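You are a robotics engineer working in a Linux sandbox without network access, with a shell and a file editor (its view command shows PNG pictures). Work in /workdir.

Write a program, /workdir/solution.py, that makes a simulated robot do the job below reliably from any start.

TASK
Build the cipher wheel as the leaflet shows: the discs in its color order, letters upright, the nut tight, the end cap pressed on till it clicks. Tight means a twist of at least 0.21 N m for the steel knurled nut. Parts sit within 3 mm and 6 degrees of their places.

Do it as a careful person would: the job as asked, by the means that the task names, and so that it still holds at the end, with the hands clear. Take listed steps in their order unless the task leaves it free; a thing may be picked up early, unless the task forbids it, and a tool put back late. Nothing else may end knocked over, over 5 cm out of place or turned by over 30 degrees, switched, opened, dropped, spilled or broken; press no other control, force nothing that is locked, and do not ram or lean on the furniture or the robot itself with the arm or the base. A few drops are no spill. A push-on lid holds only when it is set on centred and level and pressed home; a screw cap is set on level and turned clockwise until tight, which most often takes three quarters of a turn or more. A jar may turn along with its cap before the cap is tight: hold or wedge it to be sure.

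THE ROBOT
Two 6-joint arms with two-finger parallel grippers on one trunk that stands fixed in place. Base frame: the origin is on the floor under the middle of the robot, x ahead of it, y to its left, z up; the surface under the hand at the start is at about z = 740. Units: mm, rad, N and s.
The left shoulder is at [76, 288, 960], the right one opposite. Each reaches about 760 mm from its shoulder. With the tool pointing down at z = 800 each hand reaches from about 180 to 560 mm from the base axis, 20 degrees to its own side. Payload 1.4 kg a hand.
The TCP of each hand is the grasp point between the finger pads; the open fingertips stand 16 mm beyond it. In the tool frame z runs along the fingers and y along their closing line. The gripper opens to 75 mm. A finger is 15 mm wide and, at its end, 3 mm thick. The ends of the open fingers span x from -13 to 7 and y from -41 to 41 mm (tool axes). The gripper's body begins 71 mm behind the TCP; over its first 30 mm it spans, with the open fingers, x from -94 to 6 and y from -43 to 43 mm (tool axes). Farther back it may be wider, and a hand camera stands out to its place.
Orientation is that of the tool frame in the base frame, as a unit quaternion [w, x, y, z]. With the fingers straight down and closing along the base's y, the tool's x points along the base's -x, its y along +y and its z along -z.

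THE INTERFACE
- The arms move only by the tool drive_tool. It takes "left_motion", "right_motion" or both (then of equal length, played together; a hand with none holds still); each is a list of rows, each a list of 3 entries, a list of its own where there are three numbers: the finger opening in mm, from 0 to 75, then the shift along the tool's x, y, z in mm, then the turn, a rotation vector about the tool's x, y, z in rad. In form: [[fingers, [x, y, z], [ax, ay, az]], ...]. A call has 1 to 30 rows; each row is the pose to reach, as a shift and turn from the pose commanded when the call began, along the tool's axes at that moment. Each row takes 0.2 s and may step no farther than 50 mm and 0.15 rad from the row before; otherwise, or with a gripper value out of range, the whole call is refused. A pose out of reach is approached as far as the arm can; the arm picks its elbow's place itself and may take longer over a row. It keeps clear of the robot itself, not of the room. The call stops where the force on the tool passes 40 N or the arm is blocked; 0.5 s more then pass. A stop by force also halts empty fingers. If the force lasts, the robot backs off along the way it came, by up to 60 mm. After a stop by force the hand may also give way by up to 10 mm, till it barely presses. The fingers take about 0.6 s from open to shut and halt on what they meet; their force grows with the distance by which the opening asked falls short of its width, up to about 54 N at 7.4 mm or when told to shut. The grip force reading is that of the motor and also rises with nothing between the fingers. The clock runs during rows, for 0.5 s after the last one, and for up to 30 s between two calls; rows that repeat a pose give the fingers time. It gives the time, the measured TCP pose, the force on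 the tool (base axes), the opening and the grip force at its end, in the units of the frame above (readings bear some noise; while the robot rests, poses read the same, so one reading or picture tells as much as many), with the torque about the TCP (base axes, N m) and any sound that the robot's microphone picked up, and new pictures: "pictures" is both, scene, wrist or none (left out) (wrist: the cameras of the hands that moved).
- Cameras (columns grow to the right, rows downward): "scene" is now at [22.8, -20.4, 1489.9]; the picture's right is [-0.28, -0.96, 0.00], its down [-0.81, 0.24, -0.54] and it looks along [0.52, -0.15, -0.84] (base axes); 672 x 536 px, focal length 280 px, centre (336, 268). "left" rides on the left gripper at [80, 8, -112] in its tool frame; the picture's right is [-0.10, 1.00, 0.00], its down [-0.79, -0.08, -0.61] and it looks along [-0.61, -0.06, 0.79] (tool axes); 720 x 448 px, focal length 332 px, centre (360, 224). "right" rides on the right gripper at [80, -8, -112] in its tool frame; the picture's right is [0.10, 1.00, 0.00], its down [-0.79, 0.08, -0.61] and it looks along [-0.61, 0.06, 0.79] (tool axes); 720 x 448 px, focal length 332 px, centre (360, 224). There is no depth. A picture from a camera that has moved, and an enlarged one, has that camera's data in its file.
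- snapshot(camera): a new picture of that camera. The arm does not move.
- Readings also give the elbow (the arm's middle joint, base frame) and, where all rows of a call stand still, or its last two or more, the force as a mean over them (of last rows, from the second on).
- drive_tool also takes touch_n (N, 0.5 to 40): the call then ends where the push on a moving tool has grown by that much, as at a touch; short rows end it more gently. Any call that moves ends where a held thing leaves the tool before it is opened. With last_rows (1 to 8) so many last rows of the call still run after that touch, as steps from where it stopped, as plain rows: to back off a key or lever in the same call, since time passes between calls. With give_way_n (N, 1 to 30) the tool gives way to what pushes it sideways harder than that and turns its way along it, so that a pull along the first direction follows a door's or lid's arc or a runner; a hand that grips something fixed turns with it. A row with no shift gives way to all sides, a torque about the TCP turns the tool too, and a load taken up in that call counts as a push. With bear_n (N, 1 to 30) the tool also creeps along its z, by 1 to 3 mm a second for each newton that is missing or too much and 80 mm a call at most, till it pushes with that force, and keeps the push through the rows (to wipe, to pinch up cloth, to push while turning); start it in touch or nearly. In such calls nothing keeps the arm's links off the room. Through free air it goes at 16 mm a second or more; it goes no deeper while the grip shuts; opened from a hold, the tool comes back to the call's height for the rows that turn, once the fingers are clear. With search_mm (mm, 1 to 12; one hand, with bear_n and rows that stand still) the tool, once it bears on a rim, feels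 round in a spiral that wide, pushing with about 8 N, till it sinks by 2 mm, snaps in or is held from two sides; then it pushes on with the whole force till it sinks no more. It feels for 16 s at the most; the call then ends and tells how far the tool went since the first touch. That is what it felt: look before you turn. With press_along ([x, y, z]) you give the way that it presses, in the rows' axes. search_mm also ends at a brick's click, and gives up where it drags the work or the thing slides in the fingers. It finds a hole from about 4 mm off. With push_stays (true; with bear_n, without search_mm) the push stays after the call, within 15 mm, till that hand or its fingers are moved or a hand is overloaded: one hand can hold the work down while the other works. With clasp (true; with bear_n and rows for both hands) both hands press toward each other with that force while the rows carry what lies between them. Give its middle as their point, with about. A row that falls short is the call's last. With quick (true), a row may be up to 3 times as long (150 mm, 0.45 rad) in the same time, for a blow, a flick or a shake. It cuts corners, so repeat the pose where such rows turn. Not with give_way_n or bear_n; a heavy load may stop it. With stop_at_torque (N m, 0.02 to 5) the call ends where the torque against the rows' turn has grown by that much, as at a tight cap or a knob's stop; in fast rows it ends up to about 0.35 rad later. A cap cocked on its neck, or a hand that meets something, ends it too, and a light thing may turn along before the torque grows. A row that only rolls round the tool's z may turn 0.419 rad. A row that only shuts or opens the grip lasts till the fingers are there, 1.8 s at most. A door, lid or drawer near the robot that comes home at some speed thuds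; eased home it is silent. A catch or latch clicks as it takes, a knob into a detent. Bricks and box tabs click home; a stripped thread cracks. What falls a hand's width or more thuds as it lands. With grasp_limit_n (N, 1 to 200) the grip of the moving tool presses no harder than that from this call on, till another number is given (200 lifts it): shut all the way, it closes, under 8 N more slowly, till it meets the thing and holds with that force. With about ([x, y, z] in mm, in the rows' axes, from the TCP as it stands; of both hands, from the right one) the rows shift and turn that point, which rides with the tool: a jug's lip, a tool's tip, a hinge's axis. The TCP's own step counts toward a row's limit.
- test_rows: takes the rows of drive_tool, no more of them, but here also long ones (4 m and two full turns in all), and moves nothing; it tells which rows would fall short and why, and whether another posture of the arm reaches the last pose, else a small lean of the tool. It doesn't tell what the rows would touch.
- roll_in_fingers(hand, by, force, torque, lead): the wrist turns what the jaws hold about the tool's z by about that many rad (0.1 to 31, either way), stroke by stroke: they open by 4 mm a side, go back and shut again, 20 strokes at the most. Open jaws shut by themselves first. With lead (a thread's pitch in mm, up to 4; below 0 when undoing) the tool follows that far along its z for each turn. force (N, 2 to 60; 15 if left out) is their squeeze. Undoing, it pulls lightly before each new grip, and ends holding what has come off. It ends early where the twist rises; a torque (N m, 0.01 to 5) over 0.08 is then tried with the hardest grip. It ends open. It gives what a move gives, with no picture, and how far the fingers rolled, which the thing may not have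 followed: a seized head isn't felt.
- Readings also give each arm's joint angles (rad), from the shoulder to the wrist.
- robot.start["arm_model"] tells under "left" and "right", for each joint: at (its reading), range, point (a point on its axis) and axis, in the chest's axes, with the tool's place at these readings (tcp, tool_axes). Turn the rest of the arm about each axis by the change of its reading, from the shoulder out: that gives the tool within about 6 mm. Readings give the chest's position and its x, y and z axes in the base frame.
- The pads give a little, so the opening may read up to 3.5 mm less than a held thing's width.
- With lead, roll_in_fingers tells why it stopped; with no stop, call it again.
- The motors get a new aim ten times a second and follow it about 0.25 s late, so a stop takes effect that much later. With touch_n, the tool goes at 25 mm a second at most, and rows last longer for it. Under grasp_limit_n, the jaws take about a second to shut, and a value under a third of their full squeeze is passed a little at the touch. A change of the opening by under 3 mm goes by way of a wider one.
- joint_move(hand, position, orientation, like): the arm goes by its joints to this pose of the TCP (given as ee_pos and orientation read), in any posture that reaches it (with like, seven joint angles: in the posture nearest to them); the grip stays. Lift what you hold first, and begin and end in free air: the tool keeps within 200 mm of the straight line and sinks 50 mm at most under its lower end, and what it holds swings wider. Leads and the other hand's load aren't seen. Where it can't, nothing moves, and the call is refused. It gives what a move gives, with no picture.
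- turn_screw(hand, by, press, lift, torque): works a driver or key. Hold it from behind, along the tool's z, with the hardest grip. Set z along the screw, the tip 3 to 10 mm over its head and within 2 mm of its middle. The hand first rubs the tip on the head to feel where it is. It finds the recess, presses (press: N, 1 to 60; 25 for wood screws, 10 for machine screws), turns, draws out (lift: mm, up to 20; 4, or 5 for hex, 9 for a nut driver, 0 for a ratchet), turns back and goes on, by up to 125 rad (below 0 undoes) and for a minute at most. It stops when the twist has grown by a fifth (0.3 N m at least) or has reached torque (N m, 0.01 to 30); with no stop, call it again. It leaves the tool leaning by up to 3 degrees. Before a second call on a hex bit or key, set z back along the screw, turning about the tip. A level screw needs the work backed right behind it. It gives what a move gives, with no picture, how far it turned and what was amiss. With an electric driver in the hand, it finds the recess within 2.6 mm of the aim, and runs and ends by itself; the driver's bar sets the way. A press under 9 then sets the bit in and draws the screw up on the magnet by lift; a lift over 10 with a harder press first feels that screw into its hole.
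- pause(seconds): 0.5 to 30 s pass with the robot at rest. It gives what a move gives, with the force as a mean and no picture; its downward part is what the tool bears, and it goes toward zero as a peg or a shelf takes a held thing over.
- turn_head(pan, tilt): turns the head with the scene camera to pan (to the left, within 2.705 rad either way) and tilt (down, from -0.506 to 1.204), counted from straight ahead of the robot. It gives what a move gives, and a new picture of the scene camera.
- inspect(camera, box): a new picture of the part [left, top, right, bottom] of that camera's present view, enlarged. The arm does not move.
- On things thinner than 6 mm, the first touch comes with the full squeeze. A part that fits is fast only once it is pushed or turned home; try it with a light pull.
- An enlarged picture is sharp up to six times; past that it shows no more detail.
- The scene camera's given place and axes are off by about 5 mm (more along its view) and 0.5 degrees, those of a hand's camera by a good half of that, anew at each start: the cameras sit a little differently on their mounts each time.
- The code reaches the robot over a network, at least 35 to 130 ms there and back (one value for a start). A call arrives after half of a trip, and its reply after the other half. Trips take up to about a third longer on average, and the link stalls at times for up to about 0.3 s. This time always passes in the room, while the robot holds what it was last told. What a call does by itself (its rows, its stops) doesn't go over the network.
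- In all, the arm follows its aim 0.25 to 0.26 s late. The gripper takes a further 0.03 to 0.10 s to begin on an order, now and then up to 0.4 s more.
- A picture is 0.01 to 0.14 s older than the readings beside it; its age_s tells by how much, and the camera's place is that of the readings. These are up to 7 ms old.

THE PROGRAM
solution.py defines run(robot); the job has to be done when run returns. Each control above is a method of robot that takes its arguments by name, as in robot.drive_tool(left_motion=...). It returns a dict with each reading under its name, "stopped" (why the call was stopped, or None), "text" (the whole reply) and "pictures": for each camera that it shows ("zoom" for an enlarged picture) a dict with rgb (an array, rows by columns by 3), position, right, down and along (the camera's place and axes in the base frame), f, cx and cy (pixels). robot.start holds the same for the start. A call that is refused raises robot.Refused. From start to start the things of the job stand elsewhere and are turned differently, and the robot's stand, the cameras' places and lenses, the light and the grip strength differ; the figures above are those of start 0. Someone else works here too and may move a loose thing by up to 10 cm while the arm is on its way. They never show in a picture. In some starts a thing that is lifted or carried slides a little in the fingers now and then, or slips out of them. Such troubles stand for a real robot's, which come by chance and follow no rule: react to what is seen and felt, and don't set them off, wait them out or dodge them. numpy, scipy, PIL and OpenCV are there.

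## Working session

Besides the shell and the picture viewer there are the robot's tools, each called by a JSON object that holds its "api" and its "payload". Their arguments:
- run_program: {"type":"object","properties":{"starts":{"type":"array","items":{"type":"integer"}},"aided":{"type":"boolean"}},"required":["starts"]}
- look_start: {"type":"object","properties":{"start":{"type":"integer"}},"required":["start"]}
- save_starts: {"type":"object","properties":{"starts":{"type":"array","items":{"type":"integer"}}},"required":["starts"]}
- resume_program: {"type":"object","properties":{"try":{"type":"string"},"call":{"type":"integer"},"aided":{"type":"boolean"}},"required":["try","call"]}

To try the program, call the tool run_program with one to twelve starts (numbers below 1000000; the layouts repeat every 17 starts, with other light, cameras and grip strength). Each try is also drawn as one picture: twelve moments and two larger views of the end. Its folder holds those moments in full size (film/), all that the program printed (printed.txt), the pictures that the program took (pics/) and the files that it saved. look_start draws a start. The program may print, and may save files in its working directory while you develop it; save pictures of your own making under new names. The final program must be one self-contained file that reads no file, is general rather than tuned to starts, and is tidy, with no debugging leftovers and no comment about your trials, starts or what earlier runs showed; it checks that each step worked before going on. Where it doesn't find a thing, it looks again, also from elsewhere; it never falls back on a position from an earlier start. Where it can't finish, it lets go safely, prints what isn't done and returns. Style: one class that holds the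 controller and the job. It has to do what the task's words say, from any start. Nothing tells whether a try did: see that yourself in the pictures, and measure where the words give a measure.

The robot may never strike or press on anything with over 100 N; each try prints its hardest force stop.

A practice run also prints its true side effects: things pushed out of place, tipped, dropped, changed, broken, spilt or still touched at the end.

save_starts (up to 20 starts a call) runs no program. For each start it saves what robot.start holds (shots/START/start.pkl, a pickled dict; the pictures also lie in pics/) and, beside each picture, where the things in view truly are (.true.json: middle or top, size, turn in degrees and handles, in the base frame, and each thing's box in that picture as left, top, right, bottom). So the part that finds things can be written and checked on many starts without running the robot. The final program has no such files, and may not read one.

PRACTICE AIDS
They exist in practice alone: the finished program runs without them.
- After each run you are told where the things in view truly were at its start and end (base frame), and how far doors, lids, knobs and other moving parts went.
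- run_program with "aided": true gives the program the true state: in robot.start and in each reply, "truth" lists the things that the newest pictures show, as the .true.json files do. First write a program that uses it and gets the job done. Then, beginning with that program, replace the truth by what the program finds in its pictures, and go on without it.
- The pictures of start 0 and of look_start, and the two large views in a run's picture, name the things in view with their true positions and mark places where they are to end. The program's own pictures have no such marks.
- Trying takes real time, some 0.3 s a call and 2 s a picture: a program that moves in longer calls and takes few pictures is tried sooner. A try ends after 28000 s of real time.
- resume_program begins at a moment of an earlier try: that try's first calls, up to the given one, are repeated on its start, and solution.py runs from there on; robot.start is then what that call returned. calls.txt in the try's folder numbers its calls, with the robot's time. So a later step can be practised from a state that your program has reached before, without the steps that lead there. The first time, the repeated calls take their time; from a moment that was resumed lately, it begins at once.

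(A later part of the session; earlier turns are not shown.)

{"api": "run_program", "payload": {"starts": [131,148,165,114,119,120,121,122,123,124], "aided": true}}

```text
start 131: the program ran to its end; ended at 614 s after 249 calls; force stops 0; side effects: none; picture: runs/034_start131/film.png
truly, at the start (base frame, mm): green iron foot middle [414.0, 14.0, 810.0], turned -16.0 degrees; blue cipher disc middle [257.0, -118.0, 746.0], turned 67.0 degrees; yellow cipher disc middle [377.0, 323.0, 746.0], turned -19.0 degrees; red cipher disc middle [215.0, 298.0, 746.0], turned -163.0 degrees; white cipher disc middle [188.0, 73.0, 746.0], turned 162.0 degrees; purple cipher disc middle [408.0, 128.0, 746.0], turned -119.0 degrees; orange cipher disc middle [284.0, 131.0, 746.0], turned 18.0 degrees; teal cipher disc middle [288.0, 236.0, 746.0], turned 99.0 degrees; brass post middle [398.0, -118.0, 799.0], turned 80.0 degrees; brass post middle [390.0, -165.0, 799.0], turned 80.0 degrees; maple bridge middle [294.0, 2.0, 745.0], turned 102.0 degrees; steel knurled nut middle [217.0, 137.0, 747.0], turned 92.0 degrees; white end cap middle [224.0, 232.0, 750.0], turned -16.0 degrees; brass thumb nut middle [275.0, 344.0, 747.0], turned 90.0 degrees; letter block middle [330.0, 390.0, 756.0], turned -87.0 degrees; brass thumb nut middle [255.0, 398.0, 747.0], turned 90.0 degrees
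truly, at the end (base frame, mm): green iron foot middle [414.0, 14.0, 810.0], turned -16.0 degrees; blue cipher disc middle [414.0, 15.0, 763.0], turned 99.0 degrees; yellow cipher disc middle [414.0, 15.0, 775.0], turned -68.0 degrees; red cipher disc middle [414.0, 15.0, 787.0], turned 139.0 degrees; white cipher disc middle [414.0, 14.0, 799.0], turned 135.0 degrees; purple cipher disc middle [414.0, 14.0, 811.0], turned -149.0 degrees; orange cipher disc middle [414.0, 14.0, 823.0], turned 60.0 degrees; teal cipher disc middle [414.0, 14.0, 835.0], turned 111.0 degrees; brass post middle [452.0, 3.0, 800.0], turned 38.0 degrees; brass post middle [376.0, 26.0, 800.0], turned -136.0 degrees; maple bridge middle [414.0, 15.0, 848.0], turned -18.0 degrees; steel knurled nut middle [414.0, 14.0, 860.0], turned 138.0 degrees; white end cap middle [414.0, 14.0, 881.0], turned 77.0 degrees; red stamp handle middle [210.0, 520.0, 768.0], turned -90.0 degrees; cipher leaflet middle [341.0, -421.0, 873.0], turned -88.0 degrees; brass thumb nut middle [255.0, 398.0, 747.0], turned 90.0 degrees
truly, parts that move: crayon case lid turns from 0 (shut) to 115 (open) degrees: -0 at the start, -0 to -0 on the way, -0 at the end; hole punch lever turns from 0 (shut) to 27 (open) degrees: -0 at the start, -0 to -0 on the way, -0 at the end
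Trying to put on the yellow disc: the yellow disc has slipped out of the fingers.
The cipher wheel is built.

start 148: the program ran to its end; ended at 753 s after 328 calls; force stops 0; side effects: crayon red was pushed out of place; crayon green was pushed out of place; crayon orange was pushed out of place; crayon blue was pushed out of place; crayon purple was pushed out of place; picture: runs/034_start148/film.png
truly, at the start (base frame, mm): green iron foot middle [414.0, 14.0, 810.0], turned -16.0 degrees; blue cipher disc middle [257.0, -117.0, 746.0], turned 67.0 degrees; yellow cipher disc middle [377.0, 323.0, 746.0], turned -19.0 degrees; red cipher disc middle [215.0, 298.0, 746.0], turned -163.0 degrees; white cipher disc middle [188.0, 73.0, 746.0], turned 162.0 degrees; purple cipher disc middle [408.0, 128.0, 746.0], turned -118.0 degrees; orange cipher disc middle [284.0, 131.0, 746.0], turned 18.0 degrees; teal cipher disc middle [288.0, 236.0, 746.0], turned 99.0 degrees; brass post middle [398.0, -118.0, 799.0], turned 80.0 degrees; brass post middle [390.0, -165.0, 799.0], turned 80.0 degrees; maple bridge middle [294.0, 2.0, 745.0], turned 102.0 degrees; steel knurled nut middle [217.0, 137.0, 747.0], turned 92.0 degrees; white end cap middle [224.0, 232.0, 750.0], turned -16.0 degrees; brass thumb nut middle [275.0, 344.0, 747.0], turned 90.0 degrees; letter block middle [330.0, 390.0, 756.0], turned -87.0 degrees; post holder middle [394.0, -141.0, 748.0], turned -100.0 degrees
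truly, at the end (base frame, mm): green iron foot middle [414.0, 14.0, 810.0], turned -16.0 degrees; blue cipher disc middle [415.0, 14.0, 763.0], turned 100.0 degrees; yellow cipher disc middle [414.0, 14.0, 775.0], turned -46.0 degrees; red cipher disc middle [414.0, 14.0, 787.0], turned 169.0 degrees; white cipher disc middle [414.0, 14.0, 799.0], turned 143.0 degrees; purple cipher disc middle [414.0, 14.0, 811.0], turned -156.0 degrees; orange cipher disc middle [414.0, 14.0, 823.0], turned 24.0 degrees; teal cipher disc middle [414.0, 14.0, 835.0], turned 107.0 degrees; brass post middle [311.0, 236.0, 747.0], turned 121.0 degrees; brass post middle [395.0, -172.0, 799.0], turned 79.0 degrees; maple bridge middle [291.0, 1.0, 745.0], turned 108.0 degrees; steel knurled nut middle [217.0, 137.0, 747.0], turned 92.0 degrees; white end cap middle [224.0, 232.0, 750.0], turned -16.0 degrees; cipher leaflet middle [332.0, -467.0, 873.0], turned -84.0 degrees; red stamp handle middle [210.0, 520.0, 768.0], turned -90.0 degrees; brass thumb nut middle [255.0, 398.0, 747.0], turned 90.0 degrees
truly, parts that move: crayon case lid turns from 0 (shut) to 115 (open) degrees: -0 at the start, -0 to -0 on the way, -0 at the end; hole punch lever turns from 0 (shut) to 27 (open) degrees: -0 at the start, -0 to -0 on the way, -0 at the end
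Trying to put on the red disc: the red disc is out of reach.
Trying to put on the red disc: the red disc is out of reach.
Trying to put on the first post: the first post has slipped out of the fingers.
Trying to put on the first post: the first post has slipped out of the fingers.
Trying to put on the first post: the first post is not where it was seen.
Trying to put on the first post: the first post is not where it was seen.
Trying to put on the first post: the first post has slipped out of the fingers.
Trying to put on the first post: the first post has slipped out of the fingers.
Trying to put on the first post: the first post has slipped out of the fingers.
Not done: put on the first post; put on the second post; put on the bridge; put on the nut; tighten the nut; press on the end cap.

start 165: the program ran to its end; ended at 611 s after 258 calls; force stops 0; side effects: none; picture: runs/034_start165/film.png
truly, at the start (base frame, mm): green iron foot middle [414.0, 14.0, 810.0], turned -16.0 degrees; blue cipher disc middle [257.0, -118.0, 746.0], turned 67.0 degrees; yellow cipher disc middle [377.0, 323.0, 746.0], turned -19.0 degrees; red cipher disc middle [215.0, 298.0, 746.0], turned -163.0 degrees; white cipher disc middle [188.0, 73.0, 746.0], turned 162.0 degrees; purple cipher disc middle [408.0, 128.0, 746.0], turned -119.0 degrees; orange cipher disc middle [284.0, 131.0, 746.0], turned 18.0 degrees; teal cipher disc middle [288.0, 236.0, 746.0], turned 99.0 degrees; brass post middle [398.0, -118.0, 799.0], turned 80.0 degrees; brass post middle [390.0, -165.0, 799.0], turned 80.0 degrees; maple bridge middle [294.0, 2.0, 745.0], turned 102.0 degrees; steel knurled nut middle [217.0, 137.0, 747.0], turned 92.0 degrees; white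 end cap middle [224.0, 232.0, 750.0], turned -16.0 degrees; brass thumb nut middle [275.0, 344.0, 747.0], turned 90.0 degrees; letter block middle [330.0, 390.0, 756.0], turned -87.0 degrees; brass thumb nut middle [255.0, 398.0, 747.0], turned 90.0 degrees
truly, at the end (base frame, mm): green iron foot middle [414.0, 14.0, 810.0], turned -16.0 degrees; blue cipher disc middle [414.0, 15.0, 763.0], turned 100.0 degrees; yellow cipher disc middle [414.0, 14.0, 775.0], turned -47.0 degrees; red cipher disc middle [414.0, 14.0, 787.0], turned 138.0 degrees; white cipher disc middle [414.0, 14.0, 799.0], turned 137.0 degrees; purple cipher disc middle [414.0, 14.0, 811.0], turned -147.0 degrees; orange cipher disc middle [415.0, 15.0, 823.0], turned 27.0 degrees; teal cipher disc middle [414.0, 15.0, 835.0], turned 111.0 degrees; brass post middle [453.0, 3.0, 800.0], turned 38.0 degrees; brass post middle [376.0, 26.0, 800.0], turned 95.0 degrees; maple bridge middle [414.0, 15.0, 848.0], turned -17.0 degrees; steel knurled nut middle [414.0, 14.0, 860.0], turned 137.0 degrees; white end cap middle [414.0, 14.0, 881.0], turned 87.0 degrees; red stamp handle middle [210.0, 520.0, 768.0], turned -90.0 degrees; cipher leaflet middle [341.0, -421.0, 873.0], turned -88.0 degrees; brass thumb nut middle [255.0, 398.0, 747.0], turned 90.0 degrees
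truly, parts that move: crayon case lid turns from 0 (shut) to 115 (open) degrees: -0 at the start, -0 to -0 on the way, -0 at the end; hole punch lever turns from 0 (shut) to 27 (open) degrees: -0 at the start, -0 to -0 on the way, -0 at the end
The cipher wheel is built.

start 114: the program ran to its end; ended at 595 s after 238 calls; force stops 0; side effects: none; picture: runs/034_start114/film.png
truly, at the start (base frame, mm): green iron foot middle [414.0, 14.0, 810.0], turned -16.0 degrees; blue cipher disc middle [257.0, -117.0, 746.0], turned 67.0 degrees; yellow cipher disc middle [377.0, 323.0, 746.0], turned -19.0 degrees; red cipher disc middle [215.0, 298.0, 746.0], turned -163.0 degrees; white cipher disc middle [188.0, 73.0, 746.0], turned 162.0 degrees; purple cipher disc middle [408.0, 128.0, 746.0], turned -118.0 degrees; orange cipher disc middle [284.0, 131.0, 746.0], turned 18.0 degrees; teal cipher disc middle [288.0, 236.0, 746.0], turned 99.0 degrees; brass post middle [398.0, -118.0, 799.0], turned 80.0 degrees; brass post middle [390.0, -165.0, 799.0], turned 80.0 degrees; maple bridge middle [294.0, 2.0, 745.0], turned 102.0 degrees; steel knurled nut middle [217.0, 137.0, 747.0], turned 92.0 degrees; white end cap middle [224.0, 232.0, 750.0], turned -16.0 degrees; post holder middle [394.0, -141.0, 748.0], turned -100.0 degrees; brass thumb nut middle [275.0, 344.0, 747.0], turned 90.0 degrees; letter block middle [330.0, 390.0, 756.0], turned -87.0 degrees
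truly, at the end (base frame, mm): green iron foot middle [414.0, 14.0, 810.0], turned -16.0 degrees; blue cipher disc middle [414.0, 14.0, 763.0], turned 100.0 degrees; yellow cipher disc middle [414.0, 14.0, 775.0], turned -47.0 degrees; red cipher disc middle [414.0, 14.0, 787.0], turned 139.0 degrees; white cipher disc middle [414.0, 14.0, 799.0], turned 136.0 degrees; purple cipher disc middle [415.0, 14.0, 811.0], turned -152.0 degrees; orange cipher disc middle [415.0, 14.0, 823.0], turned 30.0 degrees; teal cipher disc middle [414.0, 14.0, 835.0], turned 92.0 degrees; brass post middle [453.0, 3.0, 800.0], turned 40.0 degrees; brass post middle [376.0, 25.0, 800.0], turned 128.0 degrees; maple bridge middle [414.0, 14.0, 848.0], turned 163.0 degrees; steel knurled nut middle [414.0, 14.0, 860.0], turned 137.0 degrees; white end cap middle [414.0, 14.0, 881.0], turned 87.0 degrees; red stamp handle middle [210.0, 520.0, 768.0], turned -90.0 degrees; cipher leaflet middle [341.0, -421.0, 873.0], turned -88.0 degrees; brass thumb nut middle [255.0, 398.0, 747.0], turned 90.0 degrees
truly, parts that move: crayon case lid turns from 0 (shut) to 115 (open) degrees: -0 at the start, -0 to -0 on the way, -0 at the end; hole punch lever turns from 0 (shut) to 27 (open) degrees: -0 at the start, -0 to -0 on the way, -0 at the end
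The cipher wheel is built.

start 119: the program ran to its end; ended at 635 s after 304 calls; force stops 0; side effects: none; picture: runs/034_start119/film.png
truly, at the start (base frame, mm): green iron foot middle [563.0, -113.0, 810.0], turned -43.0 degrees; blue cipher disc middle [342.0, -312.0, 746.0], turned 98.0 degrees; yellow cipher disc middle [562.0, 109.0, 746.0], turned 169.0 degrees; red cipher disc middle [423.0, -38.0, 746.0], turned -57.0 degrees; white cipher disc middle [427.0, -309.0, 746.0], turned -28.0 degrees; purple cipher disc middle [533.0, 25.0, 746.0], turned -126.0 degrees; orange cipher disc middle [421.0, -176.0, 746.0], turned -170.0 degrees; teal cipher disc middle [483.0, 120.0, 746.0], turned -17.0 degrees; brass post middle [508.0, -255.0, 799.0], turned 97.0 degrees; brass post middle [513.0, -303.0, 799.0], turned 97.0 degrees; maple bridge middle [341.0, -152.0, 745.0], turned -104.0 degrees; steel knurled nut middle [349.0, 27.0, 747.0], turned 113.0 degrees; white end cap middle [378.0, 93.0, 750.0], turned 123.0 degrees; red stamp handle middle [360.0, 370.0, 768.0], turned -90.0 degrees; letter block middle [375.0, 500.0, 756.0], turned -90.0 degrees; letter frame middle [424.0, 370.0, 765.0], turned -90.0 degrees
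truly, at the end (base frame, mm): green iron foot middle [422.0, -29.0, 810.0], turned -44.0 degrees; blue cipher disc middle [422.0, -29.0, 763.0], turned 153.0 degrees; yellow cipher disc middle [422.0, -29.0, 775.0], turned 156.0 degrees; red cipher disc middle [422.0, -29.0, 787.0], turned -62.0 degrees; white cipher disc middle [422.0, -28.0, 799.0], turned 68.0 degrees; purple cipher disc middle [422.0, -29.0, 811.0], turned -140.0 degrees; orange cipher disc middle [422.0, -28.0, 823.0], turned -156.0 degrees; teal cipher disc middle [422.0, -28.0, 835.0], turned -40.0 degrees; brass post middle [450.0, -57.0, 800.0], turned 60.0 degrees; brass post middle [393.0, -1.0, 800.0], turned -139.0 degrees; maple bridge middle [421.0, -29.0, 848.0], turned 135.0 degrees; steel knurled nut middle [422.0, -29.0, 860.0], turned 56.0 degrees; white end cap middle [422.0, -29.0, 881.0], turned 110.0 degrees; red stamp handle middle [360.0, 370.0, 768.0], turned -90.0 degrees; letter block middle [375.0, 500.0, 756.0], turned -90.0 degrees; letter frame middle [424.0, 370.0, 765.0], turned -90.0 degrees
truly, parts that move: crayon case lid turns from 0 (shut) to 115 (open) degrees: -0 at the start, -0 to -0 on the way, -0 at the end; hole punch lever turns from 0 (shut) to 27 (open) degrees: -0 at the start, -0 to -0 on the way, -0 at the end
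The cipher wheel is built.

start 120: the program ran to its end; ended at 523 s after 239 calls; force stops 0; side effects: none; picture: runs/034_start120/film.png
truly, at the start (base frame, mm): green iron foot middle [358.0, 106.0, 810.0], turned -91.0 degrees; blue cipher disc middle [258.0, -101.0, 746.0], turned 61.0 degrees; yellow cipher disc middle [456.0, 332.0, 746.0], turned -151.0 degrees; red cipher disc middle [231.0, 96.0, 746.0], turned -101.0 degrees; white cipher disc middle [342.0, -38.0, 746.0], turned -135.0 degrees; purple cipher disc middle [444.0, 182.0, 746.0], turned 80.0 degrees; orange cipher disc middle [257.0, -6.0, 746.0], turned -60.0 degrees; teal cipher disc middle [348.0, 242.0, 746.0], turned 52.0 degrees; brass post middle [419.0, -33.0, 799.0], turned 83.0 degrees; brass post middle [413.0, -80.0, 799.0], turned 83.0 degrees; maple bridge middle [233.0, 199.0, 745.0], turned -72.0 degrees; steel knurled nut middle [257.0, 300.0, 747.0], turned -38.0 degrees; white end cap middle [242.0, 408.0, 750.0], turned 129.0 degrees; post holder middle [416.0, -56.0, 748.0], turned -97.0 degrees; brass thumb nut middle [325.0, 394.0, 747.0], turned 90.0 degrees; brass thumb nut middle [305.0, 448.0, 747.0], turned 90.0 degrees
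truly, at the end (base frame, mm): green iron foot middle [358.0, 107.0, 810.0], turned -92.0 degrees; blue cipher disc middle [358.0, 107.0, 763.0], turned 101.0 degrees; yellow cipher disc middle [359.0, 107.0, 775.0], turned -176.0 degrees; red cipher disc middle [359.0, 107.0, 787.0], turned -67.0 degrees; white cipher disc middle [358.0, 107.0, 799.0], turned -61.0 degrees; purple cipher disc middle [358.0, 107.0, 811.0], turned 64.0 degrees; orange cipher disc middle [358.0, 107.0, 823.0], turned -20.0 degrees; teal cipher disc middle [358.0, 107.0, 835.0], turned 25.0 degrees; brass post middle [360.0, 147.0, 800.0], turned 40.0 degrees; brass post middle [357.0, 67.0, 800.0], turned 139.0 degrees; maple bridge middle [358.0, 107.0, 848.0], turned -93.0 degrees; steel knurled nut middle [358.0, 107.0, 860.0], turned -62.0 degrees; white end cap middle [358.0, 107.0, 881.0], turned 14.0 degrees; cipher leaflet middle [359.0, -385.0, 873.0], turned -93.0 degrees; brass thumb nut middle [305.0, 448.0, 747.0], turned 90.0 degrees; brass thumb nut middle [325.0, 394.0, 747.0], turned 90.0 degrees
truly, parts that move: hole punch lever turns from 0 (shut) to 27 (open) degrees: -0 at the start, -0 to -0 on the way, -0 at the end; crayon case lid turns from 0 (shut) to 115 (open) degrees: -0 at the start, -0 to -0 on the way, -0 at the end
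Trying to put on the red disc: the red disc has slipped out of the fingers.
The cipher wheel is built.

start 121: the program ran to its end; ended at 534 s after 231 calls; force stops 0; side effects: none; picture: runs/034_start121/film.png
truly, at the start (base frame, mm): green iron foot middle [548.0, -35.0, 810.0], turned -20.0 degrees; blue cipher disc middle [430.0, -152.0, 746.0], turned -30.0 degrees; yellow cipher disc middle [562.0, 246.0, 746.0], turned -174.0 degrees; red cipher disc middle [395.0, 252.0, 746.0], turned 173.0 degrees; white cipher disc middle [377.0, -59.0, 746.0], turned 4.0 degrees; purple cipher disc middle [589.0, 77.0, 746.0], turned 101.0 degrees; orange cipher disc middle [367.0, 84.0, 746.0], turned -177.0 degrees; teal cipher disc middle [411.0, 174.0, 746.0], turned 54.0 degrees; brass post middle [598.0, -134.0, 799.0], turned 75.0 degrees; brass post middle [585.0, -180.0, 799.0], turned 75.0 degrees; maple bridge middle [404.0, -230.0, 745.0], turned 178.0 degrees; steel knurled nut middle [445.0, 71.0, 747.0], turned 156.0 degrees; white end cap middle [503.0, 193.0, 750.0], turned -49.0 degrees; post holder middle [591.0, -157.0, 748.0], turned -105.0 degrees; brass thumb nut middle [475.0, 294.0, 747.0], turned 90.0 degrees; brass thumb nut middle [455.0, 348.0, 747.0], turned 90.0 degrees
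truly, at the end (base frame, mm): green iron foot middle [424.0, -38.0, 810.0], turned -20.0 degrees; blue cipher disc middle [424.0, -38.0, 763.0], turned -23.0 degrees; red cipher disc middle [425.0, -38.0, 787.0], turned 150.0 degrees; white cipher disc middle [424.0, -37.0, 799.0], turned -9.0 degrees; purple cipher disc middle [425.0, -38.0, 811.0], turned 69.0 degrees; orange cipher disc middle [425.0, -37.0, 823.0], turned 169.0 degrees; teal cipher disc middle [425.0, -38.0, 835.0], turned 22.0 degrees; brass post middle [387.0, -24.0, 800.0], turned 31.0 degrees; brass post middle [462.0, -52.0, 800.0], turned 43.0 degrees; maple bridge middle [425.0, -38.0, 848.0], turned 159.0 degrees; steel knurled nut middle [424.0, -38.0, 860.0], turned 99.0 degrees; white end cap middle [424.0, -38.0, 881.0], turned -61.0 degrees; red stamp handle middle [410.0, 470.0, 768.0], turned -90.0 degrees; cipher leaflet middle [465.0, -482.0, 873.0], turned -91.0 degrees; letter block middle [425.0, 600.0, 756.0], turned -90.0 degrees; brass thumb nut middle [455.0, 348.0, 747.0], turned 90.0 degrees
truly, parts that move: hole punch lever turns from 0 (shut) to 27 (open) degrees: -0 at the start, -0 to -0 on the way, -0 at the end; crayon case lid turns from 0 (shut) to 115 (open) degrees: -0 at the start, -0 to -0 on the way, -0 at the end
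The cipher wheel is built.

start 122: the program ran to its end; ended at 512 s after 239 calls; force stops 0; side effects: none; picture: runs/034_start122/film.png
truly, at the start (base frame, mm): green iron foot middle [553.0, 46.0, 810.0], turned -24.0 degrees; blue cipher disc middle [355.0, -158.0, 746.0], turned 25.0 degrees; yellow cipher disc middle [325.0, 248.0, 746.0], turned 93.0 degrees; red cipher disc middle [424.0, 93.0, 746.0], turned -98.0 degrees; white cipher disc middle [537.0, -99.0, 746.0], turned -161.0 degrees; purple cipher disc middle [366.0, 170.0, 746.0], turned 69.0 degrees; orange cipher disc middle [440.0, -102.0, 746.0], turned -28.0 degrees; teal cipher disc middle [500.0, 181.0, 746.0], turned -15.0 degrees; brass post middle [438.0, 19.0, 799.0], turned 93.0 degrees; brass post middle [440.0, -29.0, 799.0], turned 93.0 degrees; maple bridge middle [346.0, -14.0, 745.0], turned -100.0 degrees; steel knurled nut middle [566.0, 298.0, 747.0], turned 120.0 degrees; white end cap middle [397.0, 287.0, 750.0], turned 85.0 degrees; post holder middle [439.0, -5.0, 748.0], turned -87.0 degrees; brass thumb nut middle [425.0, 344.0, 747.0], turned 90.0 degrees; brass thumb nut middle [405.0, 398.0, 747.0], turned 90.0 degrees
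truly, at the end (base frame, mm): green iron foot middle [479.0, 151.0, 810.0], turned -24.0 degrees; blue cipher disc middle [479.0, 151.0, 763.0], turned 45.0 degrees; yellow cipher disc middle [479.0, 151.0, 775.0], turned 85.0 degrees; red cipher disc middle [479.0, 150.0, 787.0], turned -159.0 degrees; white cipher disc middle [479.0, 150.0, 799.0], turned -161.0 degrees; purple cipher disc middle [479.0, 151.0, 811.0], turned 68.0 degrees; orange cipher disc middle [479.0, 150.0, 823.0], turned -18.0 degrees; teal cipher disc middle [479.0, 151.0, 835.0], turned -35.0 degrees; brass post middle [516.0, 134.0, 800.0], turned 110.0 degrees; brass post middle [443.0, 167.0, 800.0], turned 110.0 degrees; maple bridge middle [479.0, 151.0, 848.0], turned -25.0 degrees; steel knurled nut middle [479.0, 151.0, 860.0], turned 52.0 degrees; white end cap middle [479.0, 151.0, 881.0], turned 72.0 degrees; red stamp handle middle [360.0, 520.0, 768.0], turned -90.0 degrees; cipher leaflet middle [447.0, -432.0, 873.0], turned -95.0 degrees; brass thumb nut middle [405.0, 398.0, 747.0], turned 90.0 degrees
truly, parts that move: hole punch lever turns from 0 (shut) to 27 (open) degrees: -0 at the start, -0 to -0 on the way, -0 at the end; crayon case lid turns from 0 (shut) to 115 (open) degrees: -0 at the start, -0 to -0 on the way, -0 at the end
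The cipher wheel is built.

start 123: the program ran to its end; ended at 767 s after 449 calls; force stops 0; side effects: none; picture: runs/034_start123/film.png
truly, at the start (base frame, mm): green iron foot middle [403.0, 101.0, 810.0], turned 179.0 degrees; blue cipher disc middle [238.0, -113.0, 746.0], turned 87.0 degrees; yellow cipher disc middle [414.0, 255.0, 746.0], turned -176.0 degrees; red cipher disc middle [461.0, 372.0, 746.0], turned 97.0 degrees; white cipher disc middle [353.0, -102.0, 746.0], turned -141.0 degrees; purple cipher disc middle [277.0, 279.0, 746.0], turned 2.0 degrees; orange cipher disc middle [299.0, -14.0, 746.0], turned -21.0 degrees; teal cipher disc middle [223.0, 128.0, 746.0], turned 1.0 degrees; brass post middle [449.0, -31.0, 799.0], turned 108.0 degrees; brass post middle [463.0, -77.0, 799.0], turned 108.0 degrees; maple bridge middle [302.0, 91.0, 745.0], turned -87.0 degrees; steel knurled nut middle [314.0, 188.0, 747.0], turned 59.0 degrees; white end cap middle [403.0, 306.0, 750.0], turned 92.0 degrees; brass thumb nut middle [325.0, 394.0, 747.0], turned 90.0 degrees; letter block middle [380.0, 440.0, 756.0], turned -87.0 degrees; brass thumb nut middle [305.0, 448.0, 747.0], turned 90.0 degrees
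truly, at the end (base frame, mm): green iron foot middle [413.0, 103.0, 810.0], turned 170.0 degrees; blue cipher disc middle [413.0, 103.0, 763.0], turned 39.0 degrees; yellow cipher disc middle [413.0, 102.0, 775.0], turned 173.0 degrees; red cipher disc middle [413.0, 102.0, 787.0], turned 67.0 degrees; white cipher disc middle [413.0, 103.0, 799.0], turned 177.0 degrees; purple cipher disc middle [414.0, 102.0, 811.0], turned 31.0 degrees; orange cipher disc middle [414.0, 103.0, 823.0], turned -22.0 degrees; teal cipher disc middle [413.0, 103.0, 835.0], turned -29.0 degrees; brass post middle [453.0, 96.0, 800.0], turned 141.0 degrees; brass post middle [374.0, 110.0, 800.0], turned 91.0 degrees; maple bridge middle [413.0, 103.0, 848.0], turned -11.0 degrees; steel knurled nut middle [413.0, 103.0, 860.0], turned -16.0 degrees; white end cap middle [413.0, 103.0, 881.0], turned 73.0 degrees; cipher leaflet middle [328.0, -380.0, 873.0], turned -89.0 degrees; brass thumb nut middle [305.0, 448.0, 747.0], turned 90.0 degrees; red stamp handle middle [260.0, 570.0, 768.0], turned -90.0 degrees
truly, parts that move: hole punch lever turns from 0 (shut) to 27 (open) degrees: -0 at the start, -0 to -0 on the way, -0 at the end; crayon case lid turns from 0 (shut) to 115 (open) degrees: -0 at the start, -0 to -0 on the way, -0 at the end
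Trying to put on the blue disc: the blue disc does not go on.
Trying to put on the blue disc: the blue disc does not go on.
Trying to put on the blue disc: the blue disc does not go on.
Trying to put on the bridge: the bridge does not go on.
The cipher wheel is built.

start 124: the program ran to its end; ended at 467 s after 215 calls; force stops 0; side effects: none; picture: runs/034_start124/film.png
truly, at the start (base frame, mm): green iron foot middle [388.0, 24.0, 810.0], turned -125.0 degrees; blue cipher disc middle [357.0, -122.0, 746.0], turned 87.0 degrees; yellow cipher disc middle [488.0, 286.0, 746.0], turned 118.0 degrees; red cipher disc middle [330.0, 156.0, 746.0], turned 178.0 degrees; white cipher disc middle [504.0, 59.0, 746.0], turned 157.0 degrees; purple cipher disc middle [495.0, 187.0, 746.0], turned -7.0 degrees; orange cipher disc middle [287.0, -97.0, 746.0], turned 172.0 degrees; teal cipher disc middle [397.0, 153.0, 746.0], turned -86.0 degrees; brass post middle [447.0, -115.0, 799.0], turned 68.0 degrees; brass post middle [430.0, -160.0, 799.0], turned 68.0 degrees; maple bridge middle [276.0, 41.0, 745.0], turned 102.0 degrees; steel knurled nut middle [326.0, 308.0, 747.0], turned 136.0 degrees; white end cap middle [358.0, 237.0, 750.0], turned 29.0 degrees; post holder middle [438.0, -137.0, 748.0], turned -112.0 degrees; brass thumb nut middle [375.0, 344.0, 747.0], turned 90.0 degrees; brass thumb nut middle [355.0, 398.0, 747.0], turned 90.0 degrees
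truly, at the end (base frame, mm): green iron foot middle [388.0, 24.0, 810.0], turned -125.0 degrees; blue cipher disc middle [388.0, 24.0, 763.0], turned 131.0 degrees; yellow cipher disc middle [388.0, 24.0, 775.0], turned 88.0 degrees; red cipher disc middle [388.0, 24.0, 787.0], turned 178.0 degrees; white cipher disc middle [388.0, 24.0, 799.0], turned 157.0 degrees; purple cipher disc middle [388.0, 23.0, 811.0], turned -38.0 degrees; orange cipher disc middle [388.0, 24.0, 823.0], turned -169.0 degrees; teal cipher disc middle [388.0, 24.0, 835.0], turned -86.0 degrees; brass post middle [411.0, 56.0, 800.0], turned 105.0 degrees; brass post middle [365.0, -9.0, 800.0], turned 93.0 degrees; maple bridge middle [388.0, 23.0, 848.0], turned 54.0 degrees; steel knurled nut middle [388.0, 24.0, 860.0], turned 49.0 degrees; white end cap middle [388.0, 24.0, 881.0], turned -3.0 degrees; cipher leaflet middle [387.0, -421.0, 873.0], turned -92.0 degrees; red stamp handle middle [310.0, 520.0, 768.0], turned -90.0 degrees; brass thumb nut middle [355.0, 398.0, 747.0], turned 90.0 degrees
truly, parts that move: hole punch lever turns from 0 (shut) to 27 (open) degrees: -0 at the start, -0 to -0 on the way, -0 at the end; crayon case lid turns from 0 (shut) to 115 (open) degrees: -0 at the start, -0 to -0 on the way, -0 at the end
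The cipher wheel is built.
```

```bash
cd /workdir; wc -l src/*.py; ls runs | tail -15; grep -n '!!' runs/034_start148/log.txt | cut -c1-200 | head -40
```

```text
    89 src/a_head.py
   336 src/b_vision.py
   263 src/c_find.py
   169 src/d_plan.py
   997 src/e_job.py
   136 src/z_dev.py
  1990 total
033_start114
033_start115
033_start116
033_start117
033_start118
034_start114
034_start119
034_start120
034_start121
034_start122
034_start123
034_start124
034_start131
034_start148
034_start165
235: 41  98.7 !! relay the red disc is out of reach
297: 48 111.8 !! relay the red disc is out of reach
622:137 287.1 !! peek the first post has slipped out of the fingers
987:174 388.1 !! swivel the first post has slipped out of the fingers
1209:183 409.3 !! sight the first post is not where it was seen
1848:193 447.7 !! sight the first post is not where it was seen
1959:207 481.5 !! swivel the first post has slipped out of the fingers
2078:228 527.7 !! right_post the first post has slipped out of the fingers
2982:322 746.5 !! right_post the first post has slipped out of the fingers
```

```bash
cd /workdir; grep -n '!!' runs/034_start123/log.txt | cut -c1-200 | head -40; cat tools/sec.sh
```

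```text
316: 75 112.1 !! add the blue disc does not go on
511:129 187.8 !! add the blue disc does not go on
714:185 261.0 !! add the blue disc does not go on
1318:359 559.8 !! add the bridge does not go on
#!/bin/bash
# sec.sh run from-pattern to-pattern
awk -v a="$2" -v b="$3" '$0~a{on=1} on&&$0~b{exit} on' /workdir/runs/$1/log.txt | grep -v search_table | sed -e 's/  */ /g' | cut -c1-${4:-170}
```

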